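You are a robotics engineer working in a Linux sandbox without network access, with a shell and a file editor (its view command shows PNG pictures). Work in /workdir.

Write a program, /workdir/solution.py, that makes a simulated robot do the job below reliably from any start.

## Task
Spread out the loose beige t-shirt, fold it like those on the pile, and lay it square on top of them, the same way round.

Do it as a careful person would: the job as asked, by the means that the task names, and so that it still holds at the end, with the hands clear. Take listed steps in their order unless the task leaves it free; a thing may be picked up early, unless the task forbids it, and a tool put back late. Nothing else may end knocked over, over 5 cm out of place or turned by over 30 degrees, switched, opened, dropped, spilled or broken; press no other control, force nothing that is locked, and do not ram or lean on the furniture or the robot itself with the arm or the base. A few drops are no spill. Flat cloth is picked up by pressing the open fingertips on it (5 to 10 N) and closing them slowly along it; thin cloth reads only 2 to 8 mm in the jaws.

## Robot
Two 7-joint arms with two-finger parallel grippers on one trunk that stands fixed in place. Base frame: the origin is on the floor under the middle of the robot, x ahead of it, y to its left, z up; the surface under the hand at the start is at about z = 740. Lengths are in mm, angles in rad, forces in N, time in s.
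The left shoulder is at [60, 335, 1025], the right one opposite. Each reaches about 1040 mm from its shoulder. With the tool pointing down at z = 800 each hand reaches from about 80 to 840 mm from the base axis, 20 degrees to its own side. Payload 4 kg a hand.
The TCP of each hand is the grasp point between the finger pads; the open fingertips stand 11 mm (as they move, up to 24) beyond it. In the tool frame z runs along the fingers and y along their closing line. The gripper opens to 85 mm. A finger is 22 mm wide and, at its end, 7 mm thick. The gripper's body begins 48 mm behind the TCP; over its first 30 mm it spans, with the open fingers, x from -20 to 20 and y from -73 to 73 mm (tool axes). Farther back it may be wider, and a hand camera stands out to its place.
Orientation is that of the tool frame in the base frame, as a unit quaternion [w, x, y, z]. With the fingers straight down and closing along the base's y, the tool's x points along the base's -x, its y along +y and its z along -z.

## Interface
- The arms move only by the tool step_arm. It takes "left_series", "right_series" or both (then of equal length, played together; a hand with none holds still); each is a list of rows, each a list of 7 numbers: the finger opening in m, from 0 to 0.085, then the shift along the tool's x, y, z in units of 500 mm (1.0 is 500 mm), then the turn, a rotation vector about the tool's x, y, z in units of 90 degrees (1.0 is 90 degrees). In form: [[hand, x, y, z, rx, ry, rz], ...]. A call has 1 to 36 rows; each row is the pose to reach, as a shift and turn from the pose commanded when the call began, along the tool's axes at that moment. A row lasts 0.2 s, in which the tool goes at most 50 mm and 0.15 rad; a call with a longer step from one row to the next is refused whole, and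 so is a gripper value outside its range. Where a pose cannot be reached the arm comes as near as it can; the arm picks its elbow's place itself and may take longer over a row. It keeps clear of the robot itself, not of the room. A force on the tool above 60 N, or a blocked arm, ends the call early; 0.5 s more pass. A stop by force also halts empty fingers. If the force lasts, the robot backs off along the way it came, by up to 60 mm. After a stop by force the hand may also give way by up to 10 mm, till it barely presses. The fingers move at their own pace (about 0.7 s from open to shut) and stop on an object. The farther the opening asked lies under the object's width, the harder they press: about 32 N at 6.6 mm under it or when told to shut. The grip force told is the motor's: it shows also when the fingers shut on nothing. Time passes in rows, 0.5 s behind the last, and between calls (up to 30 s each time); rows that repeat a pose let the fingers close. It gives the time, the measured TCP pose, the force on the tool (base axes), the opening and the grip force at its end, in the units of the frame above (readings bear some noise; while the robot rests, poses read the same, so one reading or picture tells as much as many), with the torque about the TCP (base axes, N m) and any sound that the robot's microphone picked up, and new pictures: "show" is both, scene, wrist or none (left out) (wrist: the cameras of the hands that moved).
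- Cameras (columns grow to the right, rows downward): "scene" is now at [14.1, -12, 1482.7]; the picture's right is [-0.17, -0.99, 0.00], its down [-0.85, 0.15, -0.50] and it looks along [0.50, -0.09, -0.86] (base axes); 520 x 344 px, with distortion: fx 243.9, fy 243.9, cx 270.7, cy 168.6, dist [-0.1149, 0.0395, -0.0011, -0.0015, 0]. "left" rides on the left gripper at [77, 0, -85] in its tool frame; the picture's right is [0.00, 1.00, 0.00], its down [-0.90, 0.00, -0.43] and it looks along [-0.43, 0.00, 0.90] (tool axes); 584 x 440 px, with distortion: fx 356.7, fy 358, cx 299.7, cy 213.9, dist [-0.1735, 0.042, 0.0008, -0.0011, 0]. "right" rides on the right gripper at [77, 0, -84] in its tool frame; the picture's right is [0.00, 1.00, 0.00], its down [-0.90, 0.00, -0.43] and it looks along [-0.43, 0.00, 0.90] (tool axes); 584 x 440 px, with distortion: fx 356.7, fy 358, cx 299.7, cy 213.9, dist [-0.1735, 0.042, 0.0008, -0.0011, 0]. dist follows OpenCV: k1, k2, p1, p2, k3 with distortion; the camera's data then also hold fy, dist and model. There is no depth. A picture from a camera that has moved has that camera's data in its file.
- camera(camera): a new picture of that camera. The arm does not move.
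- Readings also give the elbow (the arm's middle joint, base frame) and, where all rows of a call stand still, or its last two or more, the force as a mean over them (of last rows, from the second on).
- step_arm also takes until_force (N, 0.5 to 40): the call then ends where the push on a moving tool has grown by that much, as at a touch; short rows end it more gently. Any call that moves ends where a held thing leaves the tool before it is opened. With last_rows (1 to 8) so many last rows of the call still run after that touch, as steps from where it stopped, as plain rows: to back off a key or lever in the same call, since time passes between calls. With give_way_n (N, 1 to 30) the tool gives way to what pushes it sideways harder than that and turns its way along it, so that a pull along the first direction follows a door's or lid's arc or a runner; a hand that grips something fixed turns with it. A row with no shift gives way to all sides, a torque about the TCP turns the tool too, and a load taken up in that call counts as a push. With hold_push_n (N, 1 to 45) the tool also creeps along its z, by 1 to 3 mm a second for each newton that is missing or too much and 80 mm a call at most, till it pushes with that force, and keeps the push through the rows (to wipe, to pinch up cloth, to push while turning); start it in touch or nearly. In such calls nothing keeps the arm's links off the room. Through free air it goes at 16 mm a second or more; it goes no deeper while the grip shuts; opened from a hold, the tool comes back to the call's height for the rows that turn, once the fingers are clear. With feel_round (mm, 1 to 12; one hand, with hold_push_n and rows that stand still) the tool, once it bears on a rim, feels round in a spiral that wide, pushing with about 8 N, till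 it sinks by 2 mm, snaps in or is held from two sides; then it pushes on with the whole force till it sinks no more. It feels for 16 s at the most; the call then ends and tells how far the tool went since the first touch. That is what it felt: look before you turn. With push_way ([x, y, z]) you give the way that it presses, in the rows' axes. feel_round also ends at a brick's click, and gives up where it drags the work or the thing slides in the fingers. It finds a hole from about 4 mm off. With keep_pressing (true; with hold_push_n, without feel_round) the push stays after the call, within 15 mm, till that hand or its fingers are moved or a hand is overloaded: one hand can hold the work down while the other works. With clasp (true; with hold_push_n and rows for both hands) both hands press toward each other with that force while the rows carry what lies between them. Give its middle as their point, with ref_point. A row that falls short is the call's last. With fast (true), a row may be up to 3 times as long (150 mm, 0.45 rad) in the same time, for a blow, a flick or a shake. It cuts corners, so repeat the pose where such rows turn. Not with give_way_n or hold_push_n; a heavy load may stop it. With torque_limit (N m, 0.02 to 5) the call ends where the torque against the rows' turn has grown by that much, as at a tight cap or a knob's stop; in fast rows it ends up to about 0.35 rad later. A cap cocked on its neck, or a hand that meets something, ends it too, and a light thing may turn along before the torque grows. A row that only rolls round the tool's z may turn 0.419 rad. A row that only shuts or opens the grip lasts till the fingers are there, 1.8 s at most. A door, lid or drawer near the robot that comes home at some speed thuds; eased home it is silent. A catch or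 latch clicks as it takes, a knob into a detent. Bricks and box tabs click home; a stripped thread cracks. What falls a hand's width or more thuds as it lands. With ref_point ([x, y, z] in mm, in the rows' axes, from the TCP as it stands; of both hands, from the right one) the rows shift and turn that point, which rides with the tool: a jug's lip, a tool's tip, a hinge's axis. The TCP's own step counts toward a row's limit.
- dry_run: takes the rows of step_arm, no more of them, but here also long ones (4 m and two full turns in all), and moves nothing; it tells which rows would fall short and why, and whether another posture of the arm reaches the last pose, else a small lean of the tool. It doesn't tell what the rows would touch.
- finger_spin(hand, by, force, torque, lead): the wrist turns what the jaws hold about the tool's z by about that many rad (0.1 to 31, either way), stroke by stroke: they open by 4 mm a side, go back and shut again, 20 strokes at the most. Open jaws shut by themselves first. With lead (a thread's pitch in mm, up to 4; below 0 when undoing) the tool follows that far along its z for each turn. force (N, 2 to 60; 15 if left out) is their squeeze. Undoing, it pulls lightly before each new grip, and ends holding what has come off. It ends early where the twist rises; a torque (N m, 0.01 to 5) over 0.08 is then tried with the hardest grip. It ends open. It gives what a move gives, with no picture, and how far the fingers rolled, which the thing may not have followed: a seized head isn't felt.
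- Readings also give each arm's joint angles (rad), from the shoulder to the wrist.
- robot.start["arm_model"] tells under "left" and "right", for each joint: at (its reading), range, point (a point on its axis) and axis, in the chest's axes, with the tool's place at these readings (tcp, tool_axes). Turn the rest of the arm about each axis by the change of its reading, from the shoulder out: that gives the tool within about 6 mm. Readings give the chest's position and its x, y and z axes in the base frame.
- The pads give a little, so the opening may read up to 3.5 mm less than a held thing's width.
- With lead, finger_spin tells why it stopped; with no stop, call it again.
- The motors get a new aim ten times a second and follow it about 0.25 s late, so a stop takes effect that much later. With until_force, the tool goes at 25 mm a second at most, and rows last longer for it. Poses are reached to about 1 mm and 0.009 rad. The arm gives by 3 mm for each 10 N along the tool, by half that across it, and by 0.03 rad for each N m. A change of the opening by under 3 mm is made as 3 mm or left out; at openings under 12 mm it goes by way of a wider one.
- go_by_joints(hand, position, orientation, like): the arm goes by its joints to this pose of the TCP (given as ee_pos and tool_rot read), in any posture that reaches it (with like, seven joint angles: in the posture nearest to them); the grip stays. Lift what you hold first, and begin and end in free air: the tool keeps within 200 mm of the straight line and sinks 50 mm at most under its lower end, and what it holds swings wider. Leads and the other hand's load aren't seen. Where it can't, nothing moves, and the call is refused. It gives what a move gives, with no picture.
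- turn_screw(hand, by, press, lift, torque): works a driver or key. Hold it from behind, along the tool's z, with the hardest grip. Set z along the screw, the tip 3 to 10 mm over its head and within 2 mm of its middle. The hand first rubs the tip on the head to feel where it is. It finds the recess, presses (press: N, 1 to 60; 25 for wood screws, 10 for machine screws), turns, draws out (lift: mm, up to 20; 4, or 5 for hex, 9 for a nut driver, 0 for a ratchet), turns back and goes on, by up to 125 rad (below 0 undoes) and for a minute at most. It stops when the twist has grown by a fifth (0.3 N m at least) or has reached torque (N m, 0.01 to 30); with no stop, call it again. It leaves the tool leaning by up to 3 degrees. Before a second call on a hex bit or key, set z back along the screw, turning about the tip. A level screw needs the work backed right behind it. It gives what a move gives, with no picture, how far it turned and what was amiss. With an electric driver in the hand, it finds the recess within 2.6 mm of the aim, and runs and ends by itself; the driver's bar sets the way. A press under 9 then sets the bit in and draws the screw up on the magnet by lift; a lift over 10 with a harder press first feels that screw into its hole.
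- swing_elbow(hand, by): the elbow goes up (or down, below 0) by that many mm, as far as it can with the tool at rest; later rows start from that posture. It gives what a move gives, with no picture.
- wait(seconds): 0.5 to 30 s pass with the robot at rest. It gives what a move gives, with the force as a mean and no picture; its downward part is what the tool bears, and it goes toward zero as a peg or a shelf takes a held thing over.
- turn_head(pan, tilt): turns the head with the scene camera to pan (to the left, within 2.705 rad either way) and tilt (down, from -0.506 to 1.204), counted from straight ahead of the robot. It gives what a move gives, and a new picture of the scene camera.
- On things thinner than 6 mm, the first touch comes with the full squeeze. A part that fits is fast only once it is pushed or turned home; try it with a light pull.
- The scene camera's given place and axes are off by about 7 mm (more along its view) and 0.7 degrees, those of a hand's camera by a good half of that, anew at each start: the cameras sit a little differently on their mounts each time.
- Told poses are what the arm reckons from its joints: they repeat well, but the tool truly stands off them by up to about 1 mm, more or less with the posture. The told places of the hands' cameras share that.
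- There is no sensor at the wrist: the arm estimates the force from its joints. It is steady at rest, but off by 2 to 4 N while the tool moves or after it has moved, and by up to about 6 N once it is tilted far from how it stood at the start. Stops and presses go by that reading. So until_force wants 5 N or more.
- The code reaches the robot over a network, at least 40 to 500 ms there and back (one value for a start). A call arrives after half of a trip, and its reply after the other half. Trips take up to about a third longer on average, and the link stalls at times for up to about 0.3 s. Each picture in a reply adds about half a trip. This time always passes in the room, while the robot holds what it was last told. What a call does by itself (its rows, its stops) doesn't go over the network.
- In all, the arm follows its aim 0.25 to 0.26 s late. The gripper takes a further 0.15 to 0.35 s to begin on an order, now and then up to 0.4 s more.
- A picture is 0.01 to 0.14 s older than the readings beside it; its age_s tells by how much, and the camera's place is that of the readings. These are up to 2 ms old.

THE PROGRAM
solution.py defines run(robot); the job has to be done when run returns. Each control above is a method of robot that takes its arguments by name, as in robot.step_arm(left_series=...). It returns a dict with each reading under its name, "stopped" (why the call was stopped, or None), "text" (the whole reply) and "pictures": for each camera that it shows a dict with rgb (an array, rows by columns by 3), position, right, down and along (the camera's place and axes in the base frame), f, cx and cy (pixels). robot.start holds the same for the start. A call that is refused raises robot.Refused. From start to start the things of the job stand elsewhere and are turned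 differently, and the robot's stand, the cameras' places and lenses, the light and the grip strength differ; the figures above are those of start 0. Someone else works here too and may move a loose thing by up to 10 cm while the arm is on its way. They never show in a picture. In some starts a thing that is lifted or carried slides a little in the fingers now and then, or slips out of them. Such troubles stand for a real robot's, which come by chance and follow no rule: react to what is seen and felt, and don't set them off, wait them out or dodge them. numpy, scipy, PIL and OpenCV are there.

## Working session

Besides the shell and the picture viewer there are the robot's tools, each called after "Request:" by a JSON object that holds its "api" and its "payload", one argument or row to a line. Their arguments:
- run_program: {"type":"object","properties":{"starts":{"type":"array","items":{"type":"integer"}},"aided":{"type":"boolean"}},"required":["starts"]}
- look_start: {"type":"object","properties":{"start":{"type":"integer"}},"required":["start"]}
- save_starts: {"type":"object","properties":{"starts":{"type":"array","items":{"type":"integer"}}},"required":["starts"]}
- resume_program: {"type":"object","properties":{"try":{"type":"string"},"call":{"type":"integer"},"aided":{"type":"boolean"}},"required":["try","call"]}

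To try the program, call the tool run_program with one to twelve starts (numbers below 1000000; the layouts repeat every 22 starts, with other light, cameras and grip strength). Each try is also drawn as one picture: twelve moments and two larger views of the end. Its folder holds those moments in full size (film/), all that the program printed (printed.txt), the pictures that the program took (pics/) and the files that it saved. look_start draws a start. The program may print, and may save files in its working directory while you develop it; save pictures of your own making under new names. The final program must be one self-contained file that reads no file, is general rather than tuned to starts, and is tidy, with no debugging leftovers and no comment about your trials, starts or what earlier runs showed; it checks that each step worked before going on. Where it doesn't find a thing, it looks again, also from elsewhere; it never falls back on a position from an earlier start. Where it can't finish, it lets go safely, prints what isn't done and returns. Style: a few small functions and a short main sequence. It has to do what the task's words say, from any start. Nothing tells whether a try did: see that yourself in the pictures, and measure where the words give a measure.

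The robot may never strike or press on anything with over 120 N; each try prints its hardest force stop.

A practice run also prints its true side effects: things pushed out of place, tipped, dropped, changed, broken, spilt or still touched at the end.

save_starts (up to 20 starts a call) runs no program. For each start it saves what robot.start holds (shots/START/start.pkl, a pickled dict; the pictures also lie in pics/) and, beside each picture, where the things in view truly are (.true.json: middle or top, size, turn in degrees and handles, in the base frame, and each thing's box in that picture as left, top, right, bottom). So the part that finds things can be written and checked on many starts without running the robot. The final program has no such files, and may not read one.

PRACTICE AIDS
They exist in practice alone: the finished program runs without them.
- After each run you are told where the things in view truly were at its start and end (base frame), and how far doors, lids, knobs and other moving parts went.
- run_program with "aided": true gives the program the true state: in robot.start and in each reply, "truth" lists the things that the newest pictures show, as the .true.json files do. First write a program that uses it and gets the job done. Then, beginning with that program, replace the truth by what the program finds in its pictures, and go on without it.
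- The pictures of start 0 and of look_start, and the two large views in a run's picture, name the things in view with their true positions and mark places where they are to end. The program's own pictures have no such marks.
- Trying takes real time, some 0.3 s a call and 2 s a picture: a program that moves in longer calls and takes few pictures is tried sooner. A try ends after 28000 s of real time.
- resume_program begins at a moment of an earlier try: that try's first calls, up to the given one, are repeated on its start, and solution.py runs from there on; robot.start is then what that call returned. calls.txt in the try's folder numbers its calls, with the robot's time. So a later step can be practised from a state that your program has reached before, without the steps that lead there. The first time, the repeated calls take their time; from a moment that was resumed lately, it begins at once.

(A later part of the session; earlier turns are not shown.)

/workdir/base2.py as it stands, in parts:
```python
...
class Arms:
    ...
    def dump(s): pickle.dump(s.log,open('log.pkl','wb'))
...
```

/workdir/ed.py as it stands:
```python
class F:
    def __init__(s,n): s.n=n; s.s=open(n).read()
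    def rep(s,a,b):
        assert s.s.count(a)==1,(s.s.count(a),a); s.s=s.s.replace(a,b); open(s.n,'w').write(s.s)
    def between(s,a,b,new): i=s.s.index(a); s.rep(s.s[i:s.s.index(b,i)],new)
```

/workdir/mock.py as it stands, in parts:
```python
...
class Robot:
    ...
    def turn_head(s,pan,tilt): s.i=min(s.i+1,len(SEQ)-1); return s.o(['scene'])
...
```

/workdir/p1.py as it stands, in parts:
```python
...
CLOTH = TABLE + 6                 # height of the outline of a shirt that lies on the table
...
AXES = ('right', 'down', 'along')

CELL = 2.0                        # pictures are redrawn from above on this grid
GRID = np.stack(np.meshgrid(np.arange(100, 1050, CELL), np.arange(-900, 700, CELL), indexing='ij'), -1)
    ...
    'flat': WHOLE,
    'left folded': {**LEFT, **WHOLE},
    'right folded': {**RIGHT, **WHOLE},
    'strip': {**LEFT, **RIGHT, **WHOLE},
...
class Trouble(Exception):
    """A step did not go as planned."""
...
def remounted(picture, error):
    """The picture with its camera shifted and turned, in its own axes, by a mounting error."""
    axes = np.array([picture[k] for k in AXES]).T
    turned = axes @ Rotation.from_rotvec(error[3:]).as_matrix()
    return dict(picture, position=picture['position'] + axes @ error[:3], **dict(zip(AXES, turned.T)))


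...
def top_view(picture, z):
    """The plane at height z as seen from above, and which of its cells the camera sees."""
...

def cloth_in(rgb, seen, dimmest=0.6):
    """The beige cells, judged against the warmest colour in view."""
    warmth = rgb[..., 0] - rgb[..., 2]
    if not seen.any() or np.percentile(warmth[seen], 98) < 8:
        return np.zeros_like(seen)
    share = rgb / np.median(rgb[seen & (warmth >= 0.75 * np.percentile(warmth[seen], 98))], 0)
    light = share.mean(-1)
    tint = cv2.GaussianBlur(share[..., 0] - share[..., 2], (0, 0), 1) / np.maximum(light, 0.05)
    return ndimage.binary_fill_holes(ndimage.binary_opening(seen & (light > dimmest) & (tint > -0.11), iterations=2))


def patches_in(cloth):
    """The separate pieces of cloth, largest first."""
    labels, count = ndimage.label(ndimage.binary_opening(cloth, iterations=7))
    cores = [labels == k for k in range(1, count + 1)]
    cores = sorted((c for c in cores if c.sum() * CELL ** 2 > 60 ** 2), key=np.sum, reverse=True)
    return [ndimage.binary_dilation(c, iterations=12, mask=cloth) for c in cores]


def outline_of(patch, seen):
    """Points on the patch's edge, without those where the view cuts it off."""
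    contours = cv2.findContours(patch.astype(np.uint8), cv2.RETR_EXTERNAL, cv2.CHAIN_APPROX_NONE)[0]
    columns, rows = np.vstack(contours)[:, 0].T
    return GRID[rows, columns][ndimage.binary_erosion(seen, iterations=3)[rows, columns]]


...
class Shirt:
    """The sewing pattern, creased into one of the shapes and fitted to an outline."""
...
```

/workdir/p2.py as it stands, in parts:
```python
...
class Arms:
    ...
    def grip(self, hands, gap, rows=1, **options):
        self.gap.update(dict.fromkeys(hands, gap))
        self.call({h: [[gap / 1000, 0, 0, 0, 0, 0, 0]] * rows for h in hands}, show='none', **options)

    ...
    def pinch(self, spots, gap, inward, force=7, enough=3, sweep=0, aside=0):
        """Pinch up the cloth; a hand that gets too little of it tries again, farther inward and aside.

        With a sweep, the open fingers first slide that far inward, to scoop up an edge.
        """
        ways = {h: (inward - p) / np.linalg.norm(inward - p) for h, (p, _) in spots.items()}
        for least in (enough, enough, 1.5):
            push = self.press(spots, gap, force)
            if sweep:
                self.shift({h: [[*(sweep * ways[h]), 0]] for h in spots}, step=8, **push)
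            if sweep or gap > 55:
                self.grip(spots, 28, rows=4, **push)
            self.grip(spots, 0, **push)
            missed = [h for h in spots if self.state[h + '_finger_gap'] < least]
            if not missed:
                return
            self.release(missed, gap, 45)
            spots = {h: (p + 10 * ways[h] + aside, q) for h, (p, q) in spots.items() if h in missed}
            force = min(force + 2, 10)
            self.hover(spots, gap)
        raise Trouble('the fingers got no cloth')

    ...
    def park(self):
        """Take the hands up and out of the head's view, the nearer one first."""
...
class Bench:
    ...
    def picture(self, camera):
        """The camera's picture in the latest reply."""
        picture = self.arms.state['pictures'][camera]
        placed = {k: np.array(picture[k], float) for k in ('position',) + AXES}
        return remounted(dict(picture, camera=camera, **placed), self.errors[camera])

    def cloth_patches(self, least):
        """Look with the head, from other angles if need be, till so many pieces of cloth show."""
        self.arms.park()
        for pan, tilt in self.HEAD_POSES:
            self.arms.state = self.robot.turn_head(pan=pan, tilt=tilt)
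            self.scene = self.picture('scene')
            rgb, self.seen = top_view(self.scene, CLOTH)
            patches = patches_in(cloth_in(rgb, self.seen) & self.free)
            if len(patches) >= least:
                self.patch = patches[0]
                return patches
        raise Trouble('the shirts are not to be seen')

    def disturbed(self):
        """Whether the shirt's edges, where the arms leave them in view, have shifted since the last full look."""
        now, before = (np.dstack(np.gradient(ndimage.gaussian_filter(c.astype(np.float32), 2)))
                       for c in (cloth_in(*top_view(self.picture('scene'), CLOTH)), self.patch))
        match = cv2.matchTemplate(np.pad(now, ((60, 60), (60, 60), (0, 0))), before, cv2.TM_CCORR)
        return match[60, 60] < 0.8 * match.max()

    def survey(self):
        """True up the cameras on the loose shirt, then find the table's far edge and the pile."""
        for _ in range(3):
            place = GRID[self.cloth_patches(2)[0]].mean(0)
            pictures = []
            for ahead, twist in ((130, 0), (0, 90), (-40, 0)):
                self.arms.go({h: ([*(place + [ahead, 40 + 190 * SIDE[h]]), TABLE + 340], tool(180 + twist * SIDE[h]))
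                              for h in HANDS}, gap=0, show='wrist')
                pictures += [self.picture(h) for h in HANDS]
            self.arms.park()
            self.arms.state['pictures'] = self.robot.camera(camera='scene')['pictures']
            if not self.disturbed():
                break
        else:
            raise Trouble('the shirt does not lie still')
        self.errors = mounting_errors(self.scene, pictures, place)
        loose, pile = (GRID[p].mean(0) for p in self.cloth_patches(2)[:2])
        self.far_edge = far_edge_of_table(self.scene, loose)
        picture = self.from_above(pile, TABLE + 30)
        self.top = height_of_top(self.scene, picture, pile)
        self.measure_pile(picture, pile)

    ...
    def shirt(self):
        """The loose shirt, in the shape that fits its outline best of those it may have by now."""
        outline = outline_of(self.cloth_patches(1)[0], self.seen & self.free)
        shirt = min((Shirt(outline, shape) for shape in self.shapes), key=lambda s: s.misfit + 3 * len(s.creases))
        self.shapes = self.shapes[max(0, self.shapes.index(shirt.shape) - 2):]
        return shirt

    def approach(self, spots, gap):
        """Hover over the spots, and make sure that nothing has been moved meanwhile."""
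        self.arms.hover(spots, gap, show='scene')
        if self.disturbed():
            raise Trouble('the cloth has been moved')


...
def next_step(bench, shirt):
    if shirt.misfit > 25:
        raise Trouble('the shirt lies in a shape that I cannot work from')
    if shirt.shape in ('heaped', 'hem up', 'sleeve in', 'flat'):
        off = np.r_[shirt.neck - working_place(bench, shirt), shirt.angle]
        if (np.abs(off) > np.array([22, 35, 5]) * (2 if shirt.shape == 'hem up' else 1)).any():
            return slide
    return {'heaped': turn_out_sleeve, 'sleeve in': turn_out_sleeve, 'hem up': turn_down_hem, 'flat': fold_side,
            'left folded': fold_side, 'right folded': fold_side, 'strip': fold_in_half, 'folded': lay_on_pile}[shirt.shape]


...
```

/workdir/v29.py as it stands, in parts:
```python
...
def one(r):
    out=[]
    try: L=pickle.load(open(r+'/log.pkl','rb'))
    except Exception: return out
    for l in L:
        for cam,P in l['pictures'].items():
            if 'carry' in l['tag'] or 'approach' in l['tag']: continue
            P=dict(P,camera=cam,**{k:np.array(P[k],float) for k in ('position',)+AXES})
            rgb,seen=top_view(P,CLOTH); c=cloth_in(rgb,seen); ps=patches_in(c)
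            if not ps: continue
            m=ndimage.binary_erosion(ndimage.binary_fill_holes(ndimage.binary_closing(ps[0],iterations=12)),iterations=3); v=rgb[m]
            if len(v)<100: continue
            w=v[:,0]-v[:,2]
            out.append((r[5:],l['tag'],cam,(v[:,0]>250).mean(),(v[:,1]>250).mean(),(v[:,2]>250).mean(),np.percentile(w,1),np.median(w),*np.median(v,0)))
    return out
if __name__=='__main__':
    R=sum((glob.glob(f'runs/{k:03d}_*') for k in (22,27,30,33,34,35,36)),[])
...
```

```bash
cd /workdir && cat > v30.py <<'E'
import pickle,sys,glob,numpy as np,cv2
from p1 import *
from multiprocessing import Pool
def old(rgb,seen): return cloth_in0(rgb,seen)
def cloth_in0(rgb, seen, dimmest=0.6):
    warmth = rgb[..., 0] - rgb[..., 2]
    if not seen.any() or np.percentile(warmth[seen], 98) < 8:
        return np.zeros_like(seen)
    share = rgb / np.median(rgb[seen & (warmth >= 0.75 * np.percentile(warmth[seen], 98))], 0)
    light = share.mean(-1)
    tint = cv2.GaussianBlur(share[..., 0] - share[..., 2], (0, 0), 1) / np.maximum(light, 0.05)
    return ndimage.binary_fill_holes(ndimage.binary_opening(seen & (light > dimmest) & (tint > -0.11), iterations=2))
def new(rgb,seen):
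    red,green,blue=np.moveaxis(rgb,-1,0)
    red=np.where((red>250)&(blue<250),np.maximum(red,1.25*blue),red)
    return cloth_in0(np.dstack([red,green,blue]),seen)
def one(r):
    out=[]
    L=pickle.load(open(r+'/log.pkl','rb'))
    for l in L:
        for cam,P in l['pictures'].items():
            if 'carry' in l['tag'] or 'approach' in l['tag'] or l['tag'] in('left folded','right folded','survey.cloth_patches','folded'): continue
            P=dict(P,camera=cam,**{k:np.array(P[k],float) for k in ('position',)+AXES})
            rgb,seen=top_view(P,CLOTH); ps=patches_in(old(rgb,seen))
            if not ps: continue
            b=np.median(rgb[ps[0]],0); res=[]
            for B in (None,222,234,243):
                v=rgb if B is None else top_view(dict(P,rgb=np.clip(P['rgb']*(B/b[2]),0,255)),CLOTH)[0]
                for f in (old,new):
                    q=patches_in(f(v,seen)); q=max(q,key=lambda p:(p&ps[0]).sum()) if q else np.zeros_like(seen)
                    res.append(ndimage.binary_opening(q^ps[0],iterations=2).sum()*4/100)
            out.append((r[5:],l['tag'],cam,b[0],res))
    return out
if __name__=='__main__':
    R=sorted(glob.glob('runs/036_*'))+sorted(glob.glob('runs/034_*'))[:6]
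    D=sum(Pool(2).map(one,R),[])
    A=np.array([d[4] for d in D]); print(len(A)); print('n>10cm2',(A>10).sum(0)); print('n>40',(A>40).sum(0))
    for d in D:
        if max(d[4][1::2][:3])>15: print(d[:4],np.round(d[4]))
E
time python v30.py
```

```text
320
n>10cm2 [  0   5 210  67 277 201 290 292]
n>40 [  0   5 180  39 265 123 288 270]
('036_start135', 'survey', 'right', np.float32(233.97617)) [   0.    0.   79.    0.  716.   51. 1111.  557.]
('036_start135', 'survey', 'right', np.float32(244.34253)) [  0.   0. 512.   0. 640. 379. 734. 562.]
('036_start135', 'survey', 'right', np.float32(219.442)) [   0.    0.  351.    9.  828.  272. 1042.  525.]
('036_start135', 'survey', 'left', np.float32(216.24521)) [  0.   0. 220.   0. 831. 107. 992. 399.]
('036_start135', 'hem up', 'scene', np.float32(212.21582)) [0.000e+00 0.000e+00 5.830e+02 1.000e+00 1.274e+03 1.600e+01 1.645e+03
 4.200e+01]
('036_start135', 'turn_down_hem.free_left_corner.hover', 'left', np.float32(196.12238)) [  0.   0. 244.   0. 356. 194. 370. 298.]
('036_start135', 'lay_on_pile.from_above', 'right', np.float32(223.81795)) [  0.   0.   9.   0. 505.  15. 842. 238.]
('036_start135', 'check_pile.from_above', 'right', np.float32(225.19545)) [  0.   0.  53.   0. 886.  33. 919. 645.]
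('036_start143', 'survey', 'left', np.float32(175.10846)) [  0.   0.  10.   0. 729.  34. 896. 694.]
('036_start143', 'survey', 'right', np.float32(168.35858)) [  0.   0.   9.   0. 527.  27. 648. 569.]
('036_start143', 'survey', 'right', np.float32(161.22092)) [  0.   0.  34.   0. 380. 231. 783. 486.]
('036_start143', 'turn_down_hem.free_left_corner.hover', 'left', np.float32(201.12938)) [  0.   0.  18.   0. 174.  16. 208.  95.]
('036_start143', 'strip', 'scene', np.float32(182.33179)) [   0.    0.  135.    0. 1411.   17. 1567.  321.]
('036_start143', 'lay_on_pile.from_above', 'right', np.float32(164.1649)) [  0.   0.  11.   2. 160.  27. 615. 258.]
('036_start143', 'check_pile.from_above', 'right', np.float32(150.0092)) [  0.   0.  34.  13. 298. 198. 894. 558.]
('036_start180', 'survey', 'right', np.float32(182.11586)) [  0.   0. 553.   0. 722. 211. 769. 551.]
('036_start180', 'survey', 'left', np.float32(181.15965)) [  0.   0. 723.   0. 894. 140. 955. 479.]
('036_start180', 'hem up', 'scene', np.float32(228.27182)) [   0.    0.    0.   11.   51.   22. 1538.   53.]
('036_start180', 'turn_down_hem.free_left_corner.hover', 'left', np.float32(180.58159)) [  0.   0. 356.   3. 423. 200. 423. 302.]
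('036_start180', 'hem up', 'scene', np.float32(223.56357)) [   0.    0.    4.   11.  417.   30. 1223.  428.]
('036_start180', 'turn_down_hem.free_left_corner.hover', 'left', np.float32(161.0514)) [ 0.  0. 94. 94. 94. 94. 94. 94.]
('036_start180', 'heaped', 'scene', np.float32(218.41115)) [  0.   0.  66.   2. 656.  85. 795. 389.]
('036_start182', 'survey', 'right', np.float32(246.668)) [  0. 592. 182.  33. 250.  95. 273. 191.]
('036_start182', 'survey', 'left', np.float32(220.95209)) [  0.   0. 217.   0. 578. 135. 679. 412.]
('036_start182', 'survey', 'right', np.float32(248.69803)) [   0.    0.  622.    0.  882.   98. 1093.  540.]
('036_start182', 'survey', 'left', np.float32(219.18427)) [  0.   0. 322.  16. 778. 208. 893. 397.]
('036_start182', 'survey.from_above', 'right', np.float32(229.28888)) [  0.   0. 150.   5. 530.  89. 848. 280.]
('036_start182', 'hem up', 'scene', np.float32(222.055)) [   0.    0.  593.   10. 1716.   33. 1849.   69.]
('036_start182', 'turn_down_hem.free_left_corner.hover', 'left', np.float32(214.06134)) [  0.   0. 288.   1. 355.  40. 374. 306.]
('036_start182', 'flat', 'scene', np.float32(221.64474)) [   0.    0. 1270.    9. 2810.   29. 2950. 1172.]
('036_start182', 'flat', 'scene', np.float32(221.55417)) [   0.    0.  986.    4. 2843.   24. 3144.  954.]
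('036_start182', 'strip', 'scene', np.float32(221.88638)) [   0.    0.  963.    0. 1582.   21. 1645.  306.]
('036_start182', 'lay_on_pile.from_above', 'right', np.float32(227.29405)) [  0.   0. 233.   4. 833.  99. 913. 287.]
('036_start182', 'check_pile.from_above', 'right', np.float32(241.69218)) [  0.   0. 275.  12. 817. 176. 925. 497.]
('036_start183', 'survey', 'right', np.float32(202.23741)) [  0.   0. 614.   4. 649. 452. 673. 548.]
('036_start183', 'survey', 'left', np.float32(212.90958)) [  0.   0. 440.   0. 549.  26. 687. 431.]
('036_start183', 'survey', 'right', np.float32(205.03992)) [   0.    0. 1132.    2. 1382.  213. 1502.  578.]
('036_start183', 'survey', 'left', np.float32(229.94682)) [  0.   0. 693.   0. 920.  87. 962. 325.]
('036_start183', 'survey.from_above', 'right', np.float32(209.8602)) [   0.    0.  829.    0.  863.   16. 2024.  236.]
('036_start183', 'turn_down_hem.free_left_corner.hover', 'left', np.float32(215.15804)) [  0.   0. 176.   0. 242.  51. 242. 130.]
('036_start183', 'lay_on_pile.from_above', 'right', np.float32(198.57748)) [   0.    0.  856.    0. 1209.   18. 1291.  249.]
('036_start183', 'check_pile.from_above', 'right', np.float32(216.3688)) [   0.    0.  932.    8.  977.  149. 1475.  346.]
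('036_start184', 'survey', 'left', np.float32(223.53235)) [  0.   0. 719.   0. 927.  20. 992. 782.]
('036_start184', 'survey', 'right', np.float32(252.69034)) [  0. 618. 114.   2. 171.  81. 229. 185.]
('036_start184', 'survey', 'left', np.float32(237.62311)) [  0.   0. 488.   0. 563.  18. 581. 464.]
('036_start184', 'survey', 'right', np.float32(245.84767)) [   0.    0.  697.    0.  861.  290. 1120.  611.]
('036_start184', 'survey', 'left', np.float32(222.69803)) [  0.   0. 602.  18. 853. 294. 955. 533.]
('036_start184', 'survey.from_above', 'right', np.float32(253.71976)) [  0.   5. 168.   0. 392. 122. 860. 280.]
('036_start184', 'strip', 'scene', np.float32(253.5865)) [   0.  113.  860.  109. 1421.  104. 1489.  280.]
('036_start188', 'survey', 'right', np.float32(154.50096)) [  0.   0. 660.   0. 888. 191. 934. 532.]
('036_start188', 'survey', 'right', np.float32(161.53928)) [   0.    0.  959.    0. 1289.   46. 1389.  610.]
('036_start188', 'heaped', 'scene', np.float32(173.8342)) [0.000e+00 0.000e+00 2.500e+01 1.000e+00 2.820e+02 3.300e+01 1.177e+03
 1.030e+02]
('036_start188', 'hem up', 'scene', np.float32(173.18506)) [   0.    0.   38.   16.  443.   58. 1460.  264.]
('036_start188', 'turn_down_hem.free_left_corner.hover', 'left', np.float32(175.11063)) [  0.   0. 108.  12. 180.  27. 193. 154.]
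('036_start188', 'flat', 'scene', np.float32(177.03378)) [0.000e+00 0.000e+00 0.000e+00 1.000e+00 2.029e+03 1.800e+01 3.086e+03
 1.010e+02]
('036_start188', 'flat', 'scene', np.float32(176.20523)) [   0.    0.    7.   15. 2069.   45. 2722.   74.]
('036_start188', 'lay_on_pile.from_above', 'right', np.float32(162.99478)) [  0.   0. 683.   0. 757.  91. 829. 494.]
('036_start188', 'check_pile.from_above', 'right', np.float32(154.79283)) [  0.   0. 629.   1. 867. 194. 927. 575.]
('036_start189', 'survey', 'right', np.float32(187.16331)) [  0.   0. 381.   0. 826. 245. 999. 635.]
('036_start189', 'survey', 'right', np.float32(183.63626)) [  0.   0. 493.   4. 612. 464. 743. 542.]
('036_start189', 'survey', 'right', np.float32(206.13866)) [   0.    0.  422.    0.  763.  304. 1045.  568.]
('036_start189', 'survey', 'left', np.float32(148.0913)) [  0.   0. 440.  24. 758. 192. 843. 499.]
('036_start189', 'survey', 'scene', np.float32(188.73846)) [  0.   0.   0. 261.   0. 130.   0. 112.]
('036_start189', 'survey.from_above', 'right', np.float32(182.60818)) [  0.   0. 103.   5. 463. 100. 875. 329.]
('036_start189', 'heaped', 'scene', np.float32(188.7994)) [  0.   0.   0. 275.   0. 126.   0. 108.]
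('036_start189', 'heaped', 'scene', np.float32(185.17316)) [  0.   0.   0. 596.   0. 175.   0. 153.]
('036_start189', 'hem up', 'scene', np.float32(185.53436)) [  0.   0.   0. 644.   0. 190.   0. 160.]
('036_start189', 'turn_down_hem.free_left_corner.hover', 'left', np.float32(145.0605)) [  0.   0. 335.   0. 375. 143. 426. 309.]
('036_start189', 'flat', 'scene', np.float32(188.1627)) [  0.   0.   0. 632.   3. 280.   5. 891.]
('036_start189', 'flat', 'scene', np.float32(187.8357)) [   0.    0.    0. 1089.    0.  345.    0.  839.]
('036_start189', 'strip', 'scene', np.float32(187.92374)) [  0.   0.   0. 507.   0. 171.   1. 459.]
('036_start189', 'lay_on_pile.from_above', 'right', np.float32(191.76492)) [  0.   0. 118.   5. 528.  68. 872. 312.]
('036_start189', 'check_pile.from_above', 'right', np.float32(197.2316)) [  0.   0. 189.   8. 934. 154. 989. 456.]
('036_start190', 'survey', 'right', np.float32(236.3652)) [   0.    0.   42.    0.  999.   31. 1111.  546.]
('036_start190', 'survey', 'right', np.float32(247.1177)) [  0. 248. 317. 104. 493. 290. 575. 404.]
('036_start190', 'survey', 'left', np.float32(161.16849)) [  0.   0. 158.  24. 333. 250. 369. 392.]
('036_start190', 'survey', 'right', np.float32(254.37534)) [  0. 330.   0. 338. 579.  74. 845. 356.]
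('036_start190', 'survey', 'left', np.float32(159.87123)) [  0.   0. 271.  44. 707. 194. 890. 445.]
('036_start190', 'turn_down_hem.free_left_corner.hover', 'left', np.float32(182.0017)) [  0.   0. 158.   0. 187.  19. 222. 136.]
('036_start190', 'flat', 'scene', np.float32(217.81609)) [0.000e+00 0.000e+00 0.000e+00 1.000e+00 3.045e+03 1.800e+01 3.421e+03
 9.990e+02]
('036_start190', 'strip', 'scene', np.float32(216.95515)) [0.000e+00 0.000e+00 3.410e+02 1.000e+00 1.536e+03 1.500e+01 1.740e+03
 3.970e+02]
('036_start190', 'lay_on_pile.from_above', 'right', np.float32(241.84492)) [  0.   0.  28.   2. 489.  32. 852. 313.]
('036_start190', 'lay_on_pile.from_above', 'right', np.float32(251.05707)) [  0.   0.   0.   0. 586.  15. 795. 384.]
('036_start190', 'check_pile.from_above', 'right', np.float32(245.99966)) [  0.   0. 109.   2. 685. 101. 916. 659.]
('036_start191', 'survey', 'right', np.float32(213.53629)) [  0.   0. 643.   0. 685. 489. 710. 575.]
('036_start191', 'survey', 'left', np.float32(177.66876)) [  0.   0. 629.   0. 717. 160. 779. 510.]
('036_start191', 'survey', 'right', np.float32(207.11304)) [   0.    0.  742.    0.  925.  300. 1080.  558.]
('036_start191', 'survey', 'left', np.float32(190.79623)) [   0.    0.  626.   86.  995.  272. 1023.  480.]
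('036_start191', 'survey.from_above', 'right', np.float32(204.5325)) [  0.   0. 201.   6. 342. 145. 875. 268.]
('036_start191', 'check_pile.from_above', 'right', np.float32(201.52477)) [  0.   0.  78.   3. 876.  48. 965. 572.]
('036_start192', 'survey', 'right', np.float32(213.74731)) [  0.   0. 697.   0. 784.  33. 838. 608.]
('036_start192', 'survey', 'right', np.float32(216.68565)) [   0.    0.  851.    0. 1109.  102. 1264.  552.]
('036_start192', 'survey', 'left', np.float32(229.37927)) [  0.   0. 258.   0. 751. 136. 891. 498.]
('036_start192', 'turn_down_hem.free_left_corner.hover', 'left', np.float32(216.0981)) [  0.   0.  75.   0. 208.  15. 273. 136.]
('036_start192', 'strip', 'scene', np.float32(201.92676)) [   0.    0.  714.    0. 1040.   28. 1169.  687.]
('036_start192', 'lay_on_pile.from_above', 'right', np.float32(206.84152)) [0.000e+00 0.000e+00 7.680e+02 1.000e+00 1.046e+03 2.400e+01 1.155e+03
 2.200e+02]
('036_start192', 'check_pile.from_above', 'right', np.float32(205.83998)) [  0.   0. 904.  13. 921. 138. 942. 524.]
('036_start193', 'survey', 'left', np.float32(146.75775)) [  0.   0.   0.   2.   0.  19.  69. 824.]
('036_start193', 'survey', 'right', np.float32(146.02039)) [  0.   0.  47.   0. 462. 422. 578. 524.]
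('036_start193', 'survey', 'right', np.float32(155.78629)) [  0.   0.   0.   0. 313. 229. 689. 575.]
('036_start193', 'survey', 'left', np.float32(180.44751)) [  0.   0.   0.  46.  45. 222. 190. 456.]
('036_start193', 'survey.from_above', 'right', np.float32(154.88771)) [  0.   0.   4.   3.  34.  30. 394. 263.]
('036_start193', 'heaped', 'scene', np.float32(172.99164)) [   0.    0.    0.    6.  147.   16. 1578.   53.]
('036_start193', 'hem up', 'scene', np.float32(172.96368)) [   0.    0.    0.   17.   77.   34. 1868.   63.]
('036_start193', 'flat', 'scene', np.float32(174.09108)) [0.000e+00 0.000e+00 0.000e+00 3.000e+00 1.619e+03 2.300e+01 3.022e+03
 3.600e+01]
('036_start193', 'flat', 'scene', np.float32(174.12024)) [   0.    0.    0.    3. 1269.   21. 2949.  127.]
('036_start193', 'lay_on_pile.from_above', 'right', np.float32(166.06113)) [  0.   0.   4.   2.  34.  31. 383. 264.]
('036_start193', 'check_pile.from_above', 'right', np.float32(157.38132)) [  0.   0.  13.   7. 165.  45. 878. 841.]
('034_start144', 'survey', 'left', np.float32(174.60997)) [   0.    0.    0. 1105.    0.  447.    0.  664.]
('034_start144', 'survey', 'right', np.float32(180.89856)) [  0.   0.   0.  10. 131. 371. 389. 511.]
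('034_start144', 'survey', 'left', np.float32(180.12872)) [  0.   0.   0. 531.   0. 393.   0. 520.]
('034_start144', 'survey', 'right', np.float32(187.93025)) [  0.   0.   0.  15.  12. 286. 382. 605.]
('034_start144', 'survey', 'left', np.float32(173.06366)) [  0.   0.   0. 687.   0. 369.   0. 719.]
('034_start144', 'survey', 'scene', np.float32(186.52733)) [  0.   0.   0. 243.   0.  91.   1.  67.]
('034_start144', 'survey.from_above', 'right', np.float32(196.89326)) [  0.   0.   0.  15.   0.   4.  13. 104.]
('034_start144', 'heaped', 'scene', np.float32(186.54219)) [  0.   0.   0. 266.   0.  92.   0.  67.]
('034_start144', 'heaped', 'scene', np.float32(184.89177)) [  0.   0.   0. 635.   0. 210.   0. 152.]
('034_start144', 'hem up', 'scene', np.float32(184.27417)) [  0.   0.   0. 754.   0. 435.   0. 135.]
('034_start144', 'turn_down_hem.free_left_corner.hover', 'left', np.float32(174.65271)) [  0.   0.   0. 163.   0.   4.   0. 116.]
('034_start144', 'flat', 'scene', np.float32(185.15305)) [  0.   0.   0. 440.   0. 255.   0. 124.]
('034_start144', 'flat', 'scene', np.float32(184.84424)) [  0.   0.   0. 964.   0. 518.   0. 238.]
('034_start144', 'strip', 'scene', np.float32(184.46051)) [  0.   0.   0. 390.   0. 156.   2. 271.]
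('034_start144', 'lay_on_pile.from_above', 'right', np.float32(176.91154)) [  0.   0.   0.   3.  15.  36. 132. 290.]
('034_start144', 'lay_on_pile.from_above', 'right', np.float32(197.08902)) [  0.   0.   0.  29.   2. 109. 103. 485.]
('034_start144', 'check_pile.from_above', 'right', np.float32(181.29042)) [  0.   0.   0.  23.  49. 291. 261. 930.]
('034_start145', 'survey', 'right', np.float32(157.39233)) [   0.    0. 1116.    0. 1458.  173. 1564.  789.]
('034_start145', 'survey', 'right', np.float32(179.46414)) [  0.   0. 703.   9. 785. 495. 821. 579.]
('034_start145', 'survey', 'right', np.float32(186.67267)) [   0.    0.  797.    4. 1095.  314. 1209.  579.]
('034_start145', 'survey', 'left', np.float32(172.97745)) [  0.   0. 843.   0. 939. 108. 972. 496.]
('034_start145', 'survey.from_above', 'right', np.float32(167.99153)) [   0.    0.  377.    4.  846.   27. 1070.  244.]
('034_start145', 'turn_down_hem.free_left_corner.hover', 'left', np.float32(162.55681)) [  0.   0. 253.   1. 253.  17. 253. 134.]
('034_start145', 'lay_on_pile.from_above', 'right', np.float32(161.67216)) [   0.    0.  827.    5. 1051.  109. 1134.  249.]
('034_start145', 'check_pile.from_above', 'right', np.float32(155.54707)) [  0.   0. 880.  18. 961. 157. 985. 831.]
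('034_start146', 'survey', 'left', np.float32(192.67012)) [  0.   0. 859.   0. 947.  79. 982. 808.]
('034_start146', 'survey', 'right', np.float32(185.26132)) [  0.   0. 552.   0. 651. 408. 790. 562.]
('034_start146', 'survey', 'right', np.float32(192.59836)) [   0.    0.  452.    0.  878.  143. 1062.  544.]
('034_start146', 'lay_on_pile.from_above', 'right', np.float32(153.2757)) [  0.   0. 172.   6. 825.  37. 914. 273.]
('034_start146', 'check_pile.from_above', 'right', np.float32(175.63576)) [  0.   0.  61.  20. 954.  51. 968. 836.]
('034_start147', 'survey', 'right', np.float32(214.53711)) [   0.    0.    0.    0.  475.   41. 1033.  466.]
('034_start147', 'survey', 'right', np.float32(199.8655)) [  0.   0.   4.   0. 645. 158. 707. 638.]
('034_start147', 'survey', 'left', np.float32(151.04248)) [  0.   0.  31.   0. 439.  68. 616. 445.]
('034_start147', 'survey', 'right', np.float32(233.95401)) [  0.   0.  13.   0. 519. 219. 825. 556.]
('034_start147', 'survey', 'left', np.float32(158.12631)) [  0.   0. 103.   0. 586. 157. 779. 445.]
('034_start147', 'survey.from_above', 'right', np.float32(201.64844)) [  0.   0.  13.   2. 178.  25. 534. 259.]
('034_start147', 'hem up', 'scene', np.float32(252.96797)) [   0.    0.    7.    3.  844.   22. 1463.   55.]
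('034_start147', 'flat', 'scene', np.float32(252.84497)) [   0.    0.   18.    5. 1730.   31. 2772.   50.]
('034_start147', 'flat', 'scene', np.float32(252.75261)) [   0.    0.    7.    6. 1538.   37. 2747.  981.]
('034_start147', 'lay_on_pile.from_above', 'right', np.float32(224.23752)) [  0.   0.  12.   1. 221.  23. 841. 261.]
('034_start147', 'check_pile.from_above', 'right', np.float32(201.11172)) [  0.   0. 114.   1. 240. 187. 660. 621.]
('034_start148', 'survey', 'right', np.float32(168.33804)) [   0.    0.    0. 1211.    0.  830.    0. 1115.]
('034_start148', 'survey', 'left', np.float32(189.30527)) [   0.    0.    0. 1237.    0.  777.    0. 1124.]
('034_start148', 'survey', 'right', np.float32(159.74158)) [  0.   0.   0. 800.   0. 941.   0. 850.]
('034_start148', 'survey', 'left', np.float32(188.63492)) [  0.   0.   0. 833.   0. 471.   0. 581.]
('034_start148', 'survey', 'right', np.float32(171.67026)) [   0.    0.    0. 1032.    0.  859.    0. 1145.]
('034_start148', 'survey', 'left', np.float32(200.69547)) [   0.    0.    0. 1222.    0.  584.    0.  870.]
('034_start148', 'survey', 'scene', np.float32(178.44858)) [0.000e+00 0.000e+00 0.000e+00 2.500e+01 1.000e+00 2.700e+01 1.269e+03
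 2.900e+01]
('034_start148', 'survey.from_above', 'right', np.float32(170.33919)) [  0.   0.   0.   0.   0. 492.   0. 498.]
('034_start148', 'heaped', 'scene', np.float32(178.40775)) [0.000e+00 0.000e+00 0.000e+00 2.600e+01 1.000e+00 2.600e+01 1.485e+03
 3.000e+01]
('034_start148', 'heaped', 'scene', np.float32(175.2872)) [   0.    0.    0.   77.    0.   76. 1222.  107.]
('034_start148', 'hem up', 'scene', np.float32(174.33989)) [   0.    0.    0.   85.   11.   94. 1170.  219.]
('034_start148', 'turn_down_hem.free_left_corner.hover', 'left', np.float32(198.20648)) [  0.   0.   0. 252.   2. 158.   2. 252.]
('034_start148', 'flat', 'scene', np.float32(176.80176)) [   0.    0.    0.   76.    0.   78. 1958.  351.]
('034_start148', 'flat', 'scene', np.float32(176.53734)) [   0.    0.    0.   60.    0.   73. 2061.  114.]
('034_start148', 'strip', 'scene', np.float32(175.65677)) [   0.    0.    0.   13.  127.   20. 1312.  333.]
('034_start148', 'lay_on_pile.from_above', 'right', np.float32(158.92699)) [  0.   0.   0. 812.   0. 266.   0. 529.]
('034_start148', 'lay_on_pile.from_above', 'right', np.float32(169.273)) [  0.   0.   0. 897.   0. 242.   0. 761.]
('034_start148', 'check_pile.from_above', 'right', np.float32(161.33694)) [  0.   0.   0. 957.   0. 700.   0. 977.]
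('034_start149', 'survey', 'right', np.float32(208.52061)) [  0.   0. 680.   5. 721. 509. 749. 586.]
('034_start149', 'survey', 'left', np.float32(229.27759)) [  0.   0. 282.   1. 488.  94. 615. 413.]
('034_start149', 'survey', 'right', np.float32(196.24521)) [   0.    0.  837.   31. 1179.  358. 1244.  556.]
('034_start149', 'survey', 'left', np.float32(238.6065)) [  0.   0. 665.   0. 842.  62. 960. 458.]
('034_start149', 'survey.from_above', 'right', np.float32(194.88214)) [   0.    0.  242.   10.  485.  132. 2016.  284.]
('034_start149', 'turn_down_hem.free_left_corner.hover', 'left', np.float32(218.41135)) [  0.   0. 179.   0. 260.  28. 260. 147.]
('034_start149', 'lay_on_pile.from_above', 'right', np.float32(194.09613)) [   0.    0.  329.   10.  962.  136. 1024.  280.]
('034_start149', 'lay_on_pile.from_above', 'right', np.float32(194.8389)) [   0.    0.  342.    8. 1032.  136. 1032.  280.]
('034_start149', 'lay_on_pile.from_above', 'right', np.float32(216.79863)) [   0.    0.  810.    0.  952.   51. 1014.  547.]
('034_start149', 'check_pile.from_above', 'right', np.float32(208.81473)) [   0.    0.  610.   19. 1011.  199. 1029.  571.]
real	1m14.331s
user	2m23.017s
sys	0m2.205s
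```

```bash
cd /workdir && python - <<'E'
s=open('v30.py').read()
i=s.index('def new'); j=s.index('def one')
s=s[:i]+'''def new(rgb,seen):
    warmth = rgb[..., 0] - rgb[..., 2]
    if not seen.any() or np.percentile(warmth[seen], 98) < 8:
        return np.zeros_like(seen)
    share = rgb / np.median(rgb[seen & (warmth >= 0.75 * np.percentile(warmth[seen], 98))], 0)
    light = share.mean(-1)
    tint = cv2.GaussianBlur(share[..., 0] - share[..., 2], (0, 0), 1) / np.maximum(light, 0.05)
    beige = (light > 0.6) & (tint > -0.11) | (rgb[..., 0] > 248)
    return ndimage.binary_fill_holes(ndimage.binary_opening(seen & beige, iterations=2))
def new2(rgb,seen):
    warmth = rgb[..., 0] - rgb[..., 2]
    if not seen.any() or np.percentile(warmth[seen], 98) < 8:
        return np.zeros_like(seen)
    share = rgb / np.median(rgb[seen & (warmth >= 0.75 * np.percentile(warmth[seen], 98))], 0)
    light = share.mean(-1)
    tint = cv2.GaussianBlur(share[..., 0] - share[..., 1:].max(-1), (0, 0), 1) / np.maximum(light, 0.05)
    beige = (light > 0.6) & (tint > -0.11) | (rgb[..., 0] > 248)
    return ndimage.binary_fill_holes(ndimage.binary_opening(seen & beige, iterations=2))
'''+s[j:]
s=s.replace("for f in (old,new)","for f in (old,new,new2)").replace("(None,222,234,243)","(None,215,225,235)").replace("ps=patches_in(old(rgb,seen))","ps=patches_in(new(rgb,seen))")
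i=s.index("    for d in D:\n        if max")
s=s[:i]+"    pickle.dump(D,open('/tmp/e2.pkl','wb'))\n    for d in sorted(D,key=lambda d:-d[4][7])[:14]: print(d[:3],np.int_(d[4]))\n"
open('v30.py','w').write(s)
E
python v30.py
```

```text
320
n>10cm2 [  6   0   0 137  12  11 242  25  25 280  43  43]
n>40 [  6   0   0 116   4   4 212   1   1 271   4   4]
('036_start190', 'turn_down_hem.free_left_corner.hover', 'left') [  0   0   0   0   0   0 181 138 138 190 137 137]
('034_start145', 'hem up', 'scene') [   0    0    0 1615   26   26 1808   36   36 1829   35   35]
('034_start145', 'flat', 'scene') [   0    0    0 2274   19   19 3195   32   32 3217   32   32]
('034_start145', 'heaped', 'scene') [   0    0    0 1440   10   10 1702   24   24 2690   18   18]
('034_start145', 'flat', 'scene') [   0    0    0 2086   16   16 2910   24   24 2944   20   20]
('036_start182', 'flat', 'scene') [   0    0    0    3    2    2 1743   23   23 2877   50   50]
('036_start182', 'hem up', 'scene') [   0    0    0    0    0    0 1202   22   22 1726   55   55]
('036_start182', 'flat', 'scene') [   0    0    0    0    0    0 1573   21   21 2990   35   35]
('036_start182', 'survey', 'scene') [   0    0    0   10    7    7  870   19   19 1431   26   26]
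('036_start182', 'heaped', 'scene') [   0    0    0   13    8    8  958   18   18 1423   25   25]
('036_start191', 'heaped', 'scene') [   0    0    0   13    3    3 1676   17   17 1745   11   11]
('034_start146', 'flat', 'scene') [   0    0    0 2758   18   18 3287   17   17 3296   11   11]
('036_start191', 'survey', 'scene') [   0    0    0   15    4    4 1679   17   17 1759   16   16]
('034_start146', 'hem up', 'scene') [   0    0    0 1789   20   20 1884   15   15 1896    7    7]
```

```bash
cd /workdir && cat > e37.py <<'E'
from ed import F
f=F('p1.py')
f.rep("def cloth_in(rgb, seen, dimmest=0.6):","def cloth_in(rgb, seen):")
f.rep('''"""The beige cells, judged against the warmest colour in view."""''','''"""The beige cells, judged against the warmest colour in view, and those too bright to show their tint."""''')
f.rep("""    return ndimage.binary_fill_holes(ndimage.binary_opening(seen & (light > dimmest) & (tint > -0.11), iterations=2))""",
"""    beige = (light > 0.6) & (tint > -0.11) | (rgb[..., 0] > 248)
    return ndimage.binary_fill_holes(ndimage.binary_opening(seen & beige, iterations=2))""")
f=F('p2.py')
f.rep("""            self.grip(spots, 0, **push)
            missed""","""            try:
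                self.grip(spots, 0, **push)
            except Trouble:                   # a fold that slips through the closing fingers ends the call
                self.grip(spots, 0, **push)
            missed""")
f.between("    def cloth_patches(","    def disturbed",'''    def looks(self, least):
        """Look with the head from one angle after another; yields the pieces of cloth where so many show."""
        self.arms.park()
        for pan, tilt in self.HEAD_POSES:
            self.arms.state = self.robot.turn_head(pan=pan, tilt=tilt)
            self.scene = self.picture('scene')
            rgb, self.seen = top_view(self.scene, CLOTH)
            patches = patches_in(cloth_in(rgb, self.seen) & self.free)
            if len(patches) >= least:
                self.patch = patches[0]
                yield patches
        raise Trouble('the shirt is not to be seen in a shape that I can work from')

''')
f.rep("GRID[self.cloth_patches(2)[0]]","GRID[next(self.looks(2))[0]]")
f.rep("self.cloth_patches(2)[:2]","next(self.looks(2))[:2]")
f.between("        outline = outline_of(self.cloth_patches(1)[0]","    def approach",'''        for patches in self.looks(1):
            outline = outline_of(patches[0], self.seen & self.free)
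            shirt = min((Shirt(outline, shape) for shape in self.shapes), key=lambda s: s.misfit + 3 * len(s.creases))
            if shirt.misfit < 25:
                self.shapes = self.shapes[max(0, self.shapes.index(shirt.shape) - 2):]
                return shirt

''')
f.rep("""    if shirt.misfit > 25:
        raise Trouble('the shirt lies in a shape that I cannot work from')
""","")
E
python e37.py; python tg.py 36 "check_pile.from_above:right:0" p-230,230,-200,200 1.05 5; grep -h -A1 "SEE folded" runs/036_*/log.txt | grep -v '^--' | cut -c1-120 | sed 's/far.*//' | paste - -
```

```text
SEE folded 4.0 [645.7  -3.9] 1.1 {'left': 142, 'right': 137, 'end': 350} 	   truth [[570, 51, 746], [577, -72, 743], [539, 61, 768], [547, -26, 747]] [644.0, -5.0, 742.0] 0.29 786.0
SEE folded 2.8 [648.7 -26.8] 0.0 {'left': 145, 'right': 133, 'end': 353} 	   truth [[577, 34, 744], [569, -42, 750], [563, 2, 766], [529, -78, 768]] [648.0, -25.0, 742.0] 0.28 789.0
SEE folded 3.4 [586.4   0.9] -0.3 {'left': 146, 'right': 135, 'end': 349} 	   truth [[516, 68, 745], [518, -44, 746], [486, 72, 760], [475, -49, 753]] [586.0, 0.0, 742.0] 0.29 783.0
SEE folded 4.1 [591.5  -0.7] 0.3 {'left': 141, 'right': 143, 'end': 345} 	   truth [[535, 48, 743], [520, -50, 749], [494, 44, 771], [478, -62, 759]] [592.0, 1.0, 742.0] 0.28 789.0
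SEE folded 3.9 [583.  -24.3] 0.4 {'left': 140, 'right': 136, 'end': 348} 	   truth [[503, 25, 741], [517, -67, 749], [502, 13, 774], [478, -88, 767]] [580.0, -23.0, 742.0] 0.27 786.0
SEE folded 3.2 [592.2 -27.9] 1.4 {'left': 143, 'right': 144, 'end': 351} 	   truth [[522, 30, 745], [520, -97, 748], [494, 13, 768], [483, -91, 755]] [593.0, -25.0, 742.0] 0.3 783.0
SEE folded 4.2 [600.2 -21.1] -1.6 {'left': 137, 'right': 143, 'end': 347} 	   truth [[538, 37, 742], [526, -53, 754], [507, 36, 769], [491, -78, 766]] [599.0, -19.0, 742.0] 0.28 786.0
SEE folded 2.4 [582.8  25.9] 0.9 {'left': 149, 'right': 133, 'end': 350} 	   truth [[510, 127, 745], [506, -21, 743], [490, 82, 763], [472, -27, 774]] [583.0, 30.0, 742.0] 0.28 788.0
SEE folded 3.3 [588.7  -0.2] -0.3 {'left': 141, 'right': 143, 'end': 348} 	   truth [[520, 42, 742], [528, -92, 742], [480, 58, 769], [470, -52, 753]] [589.0, 1.0, 742.0] 0.29 783.0
SEE folded 3.4 [587.5 -21.1] -1.4 {'left': 143, 'right': 130, 'end': 353} 	   truth [[521, 53, 743], [520, -42, 750], [503, 59, 763], [481, -41, 767]] [589.0, -21.0, 742.0] 0.28 784.0
```

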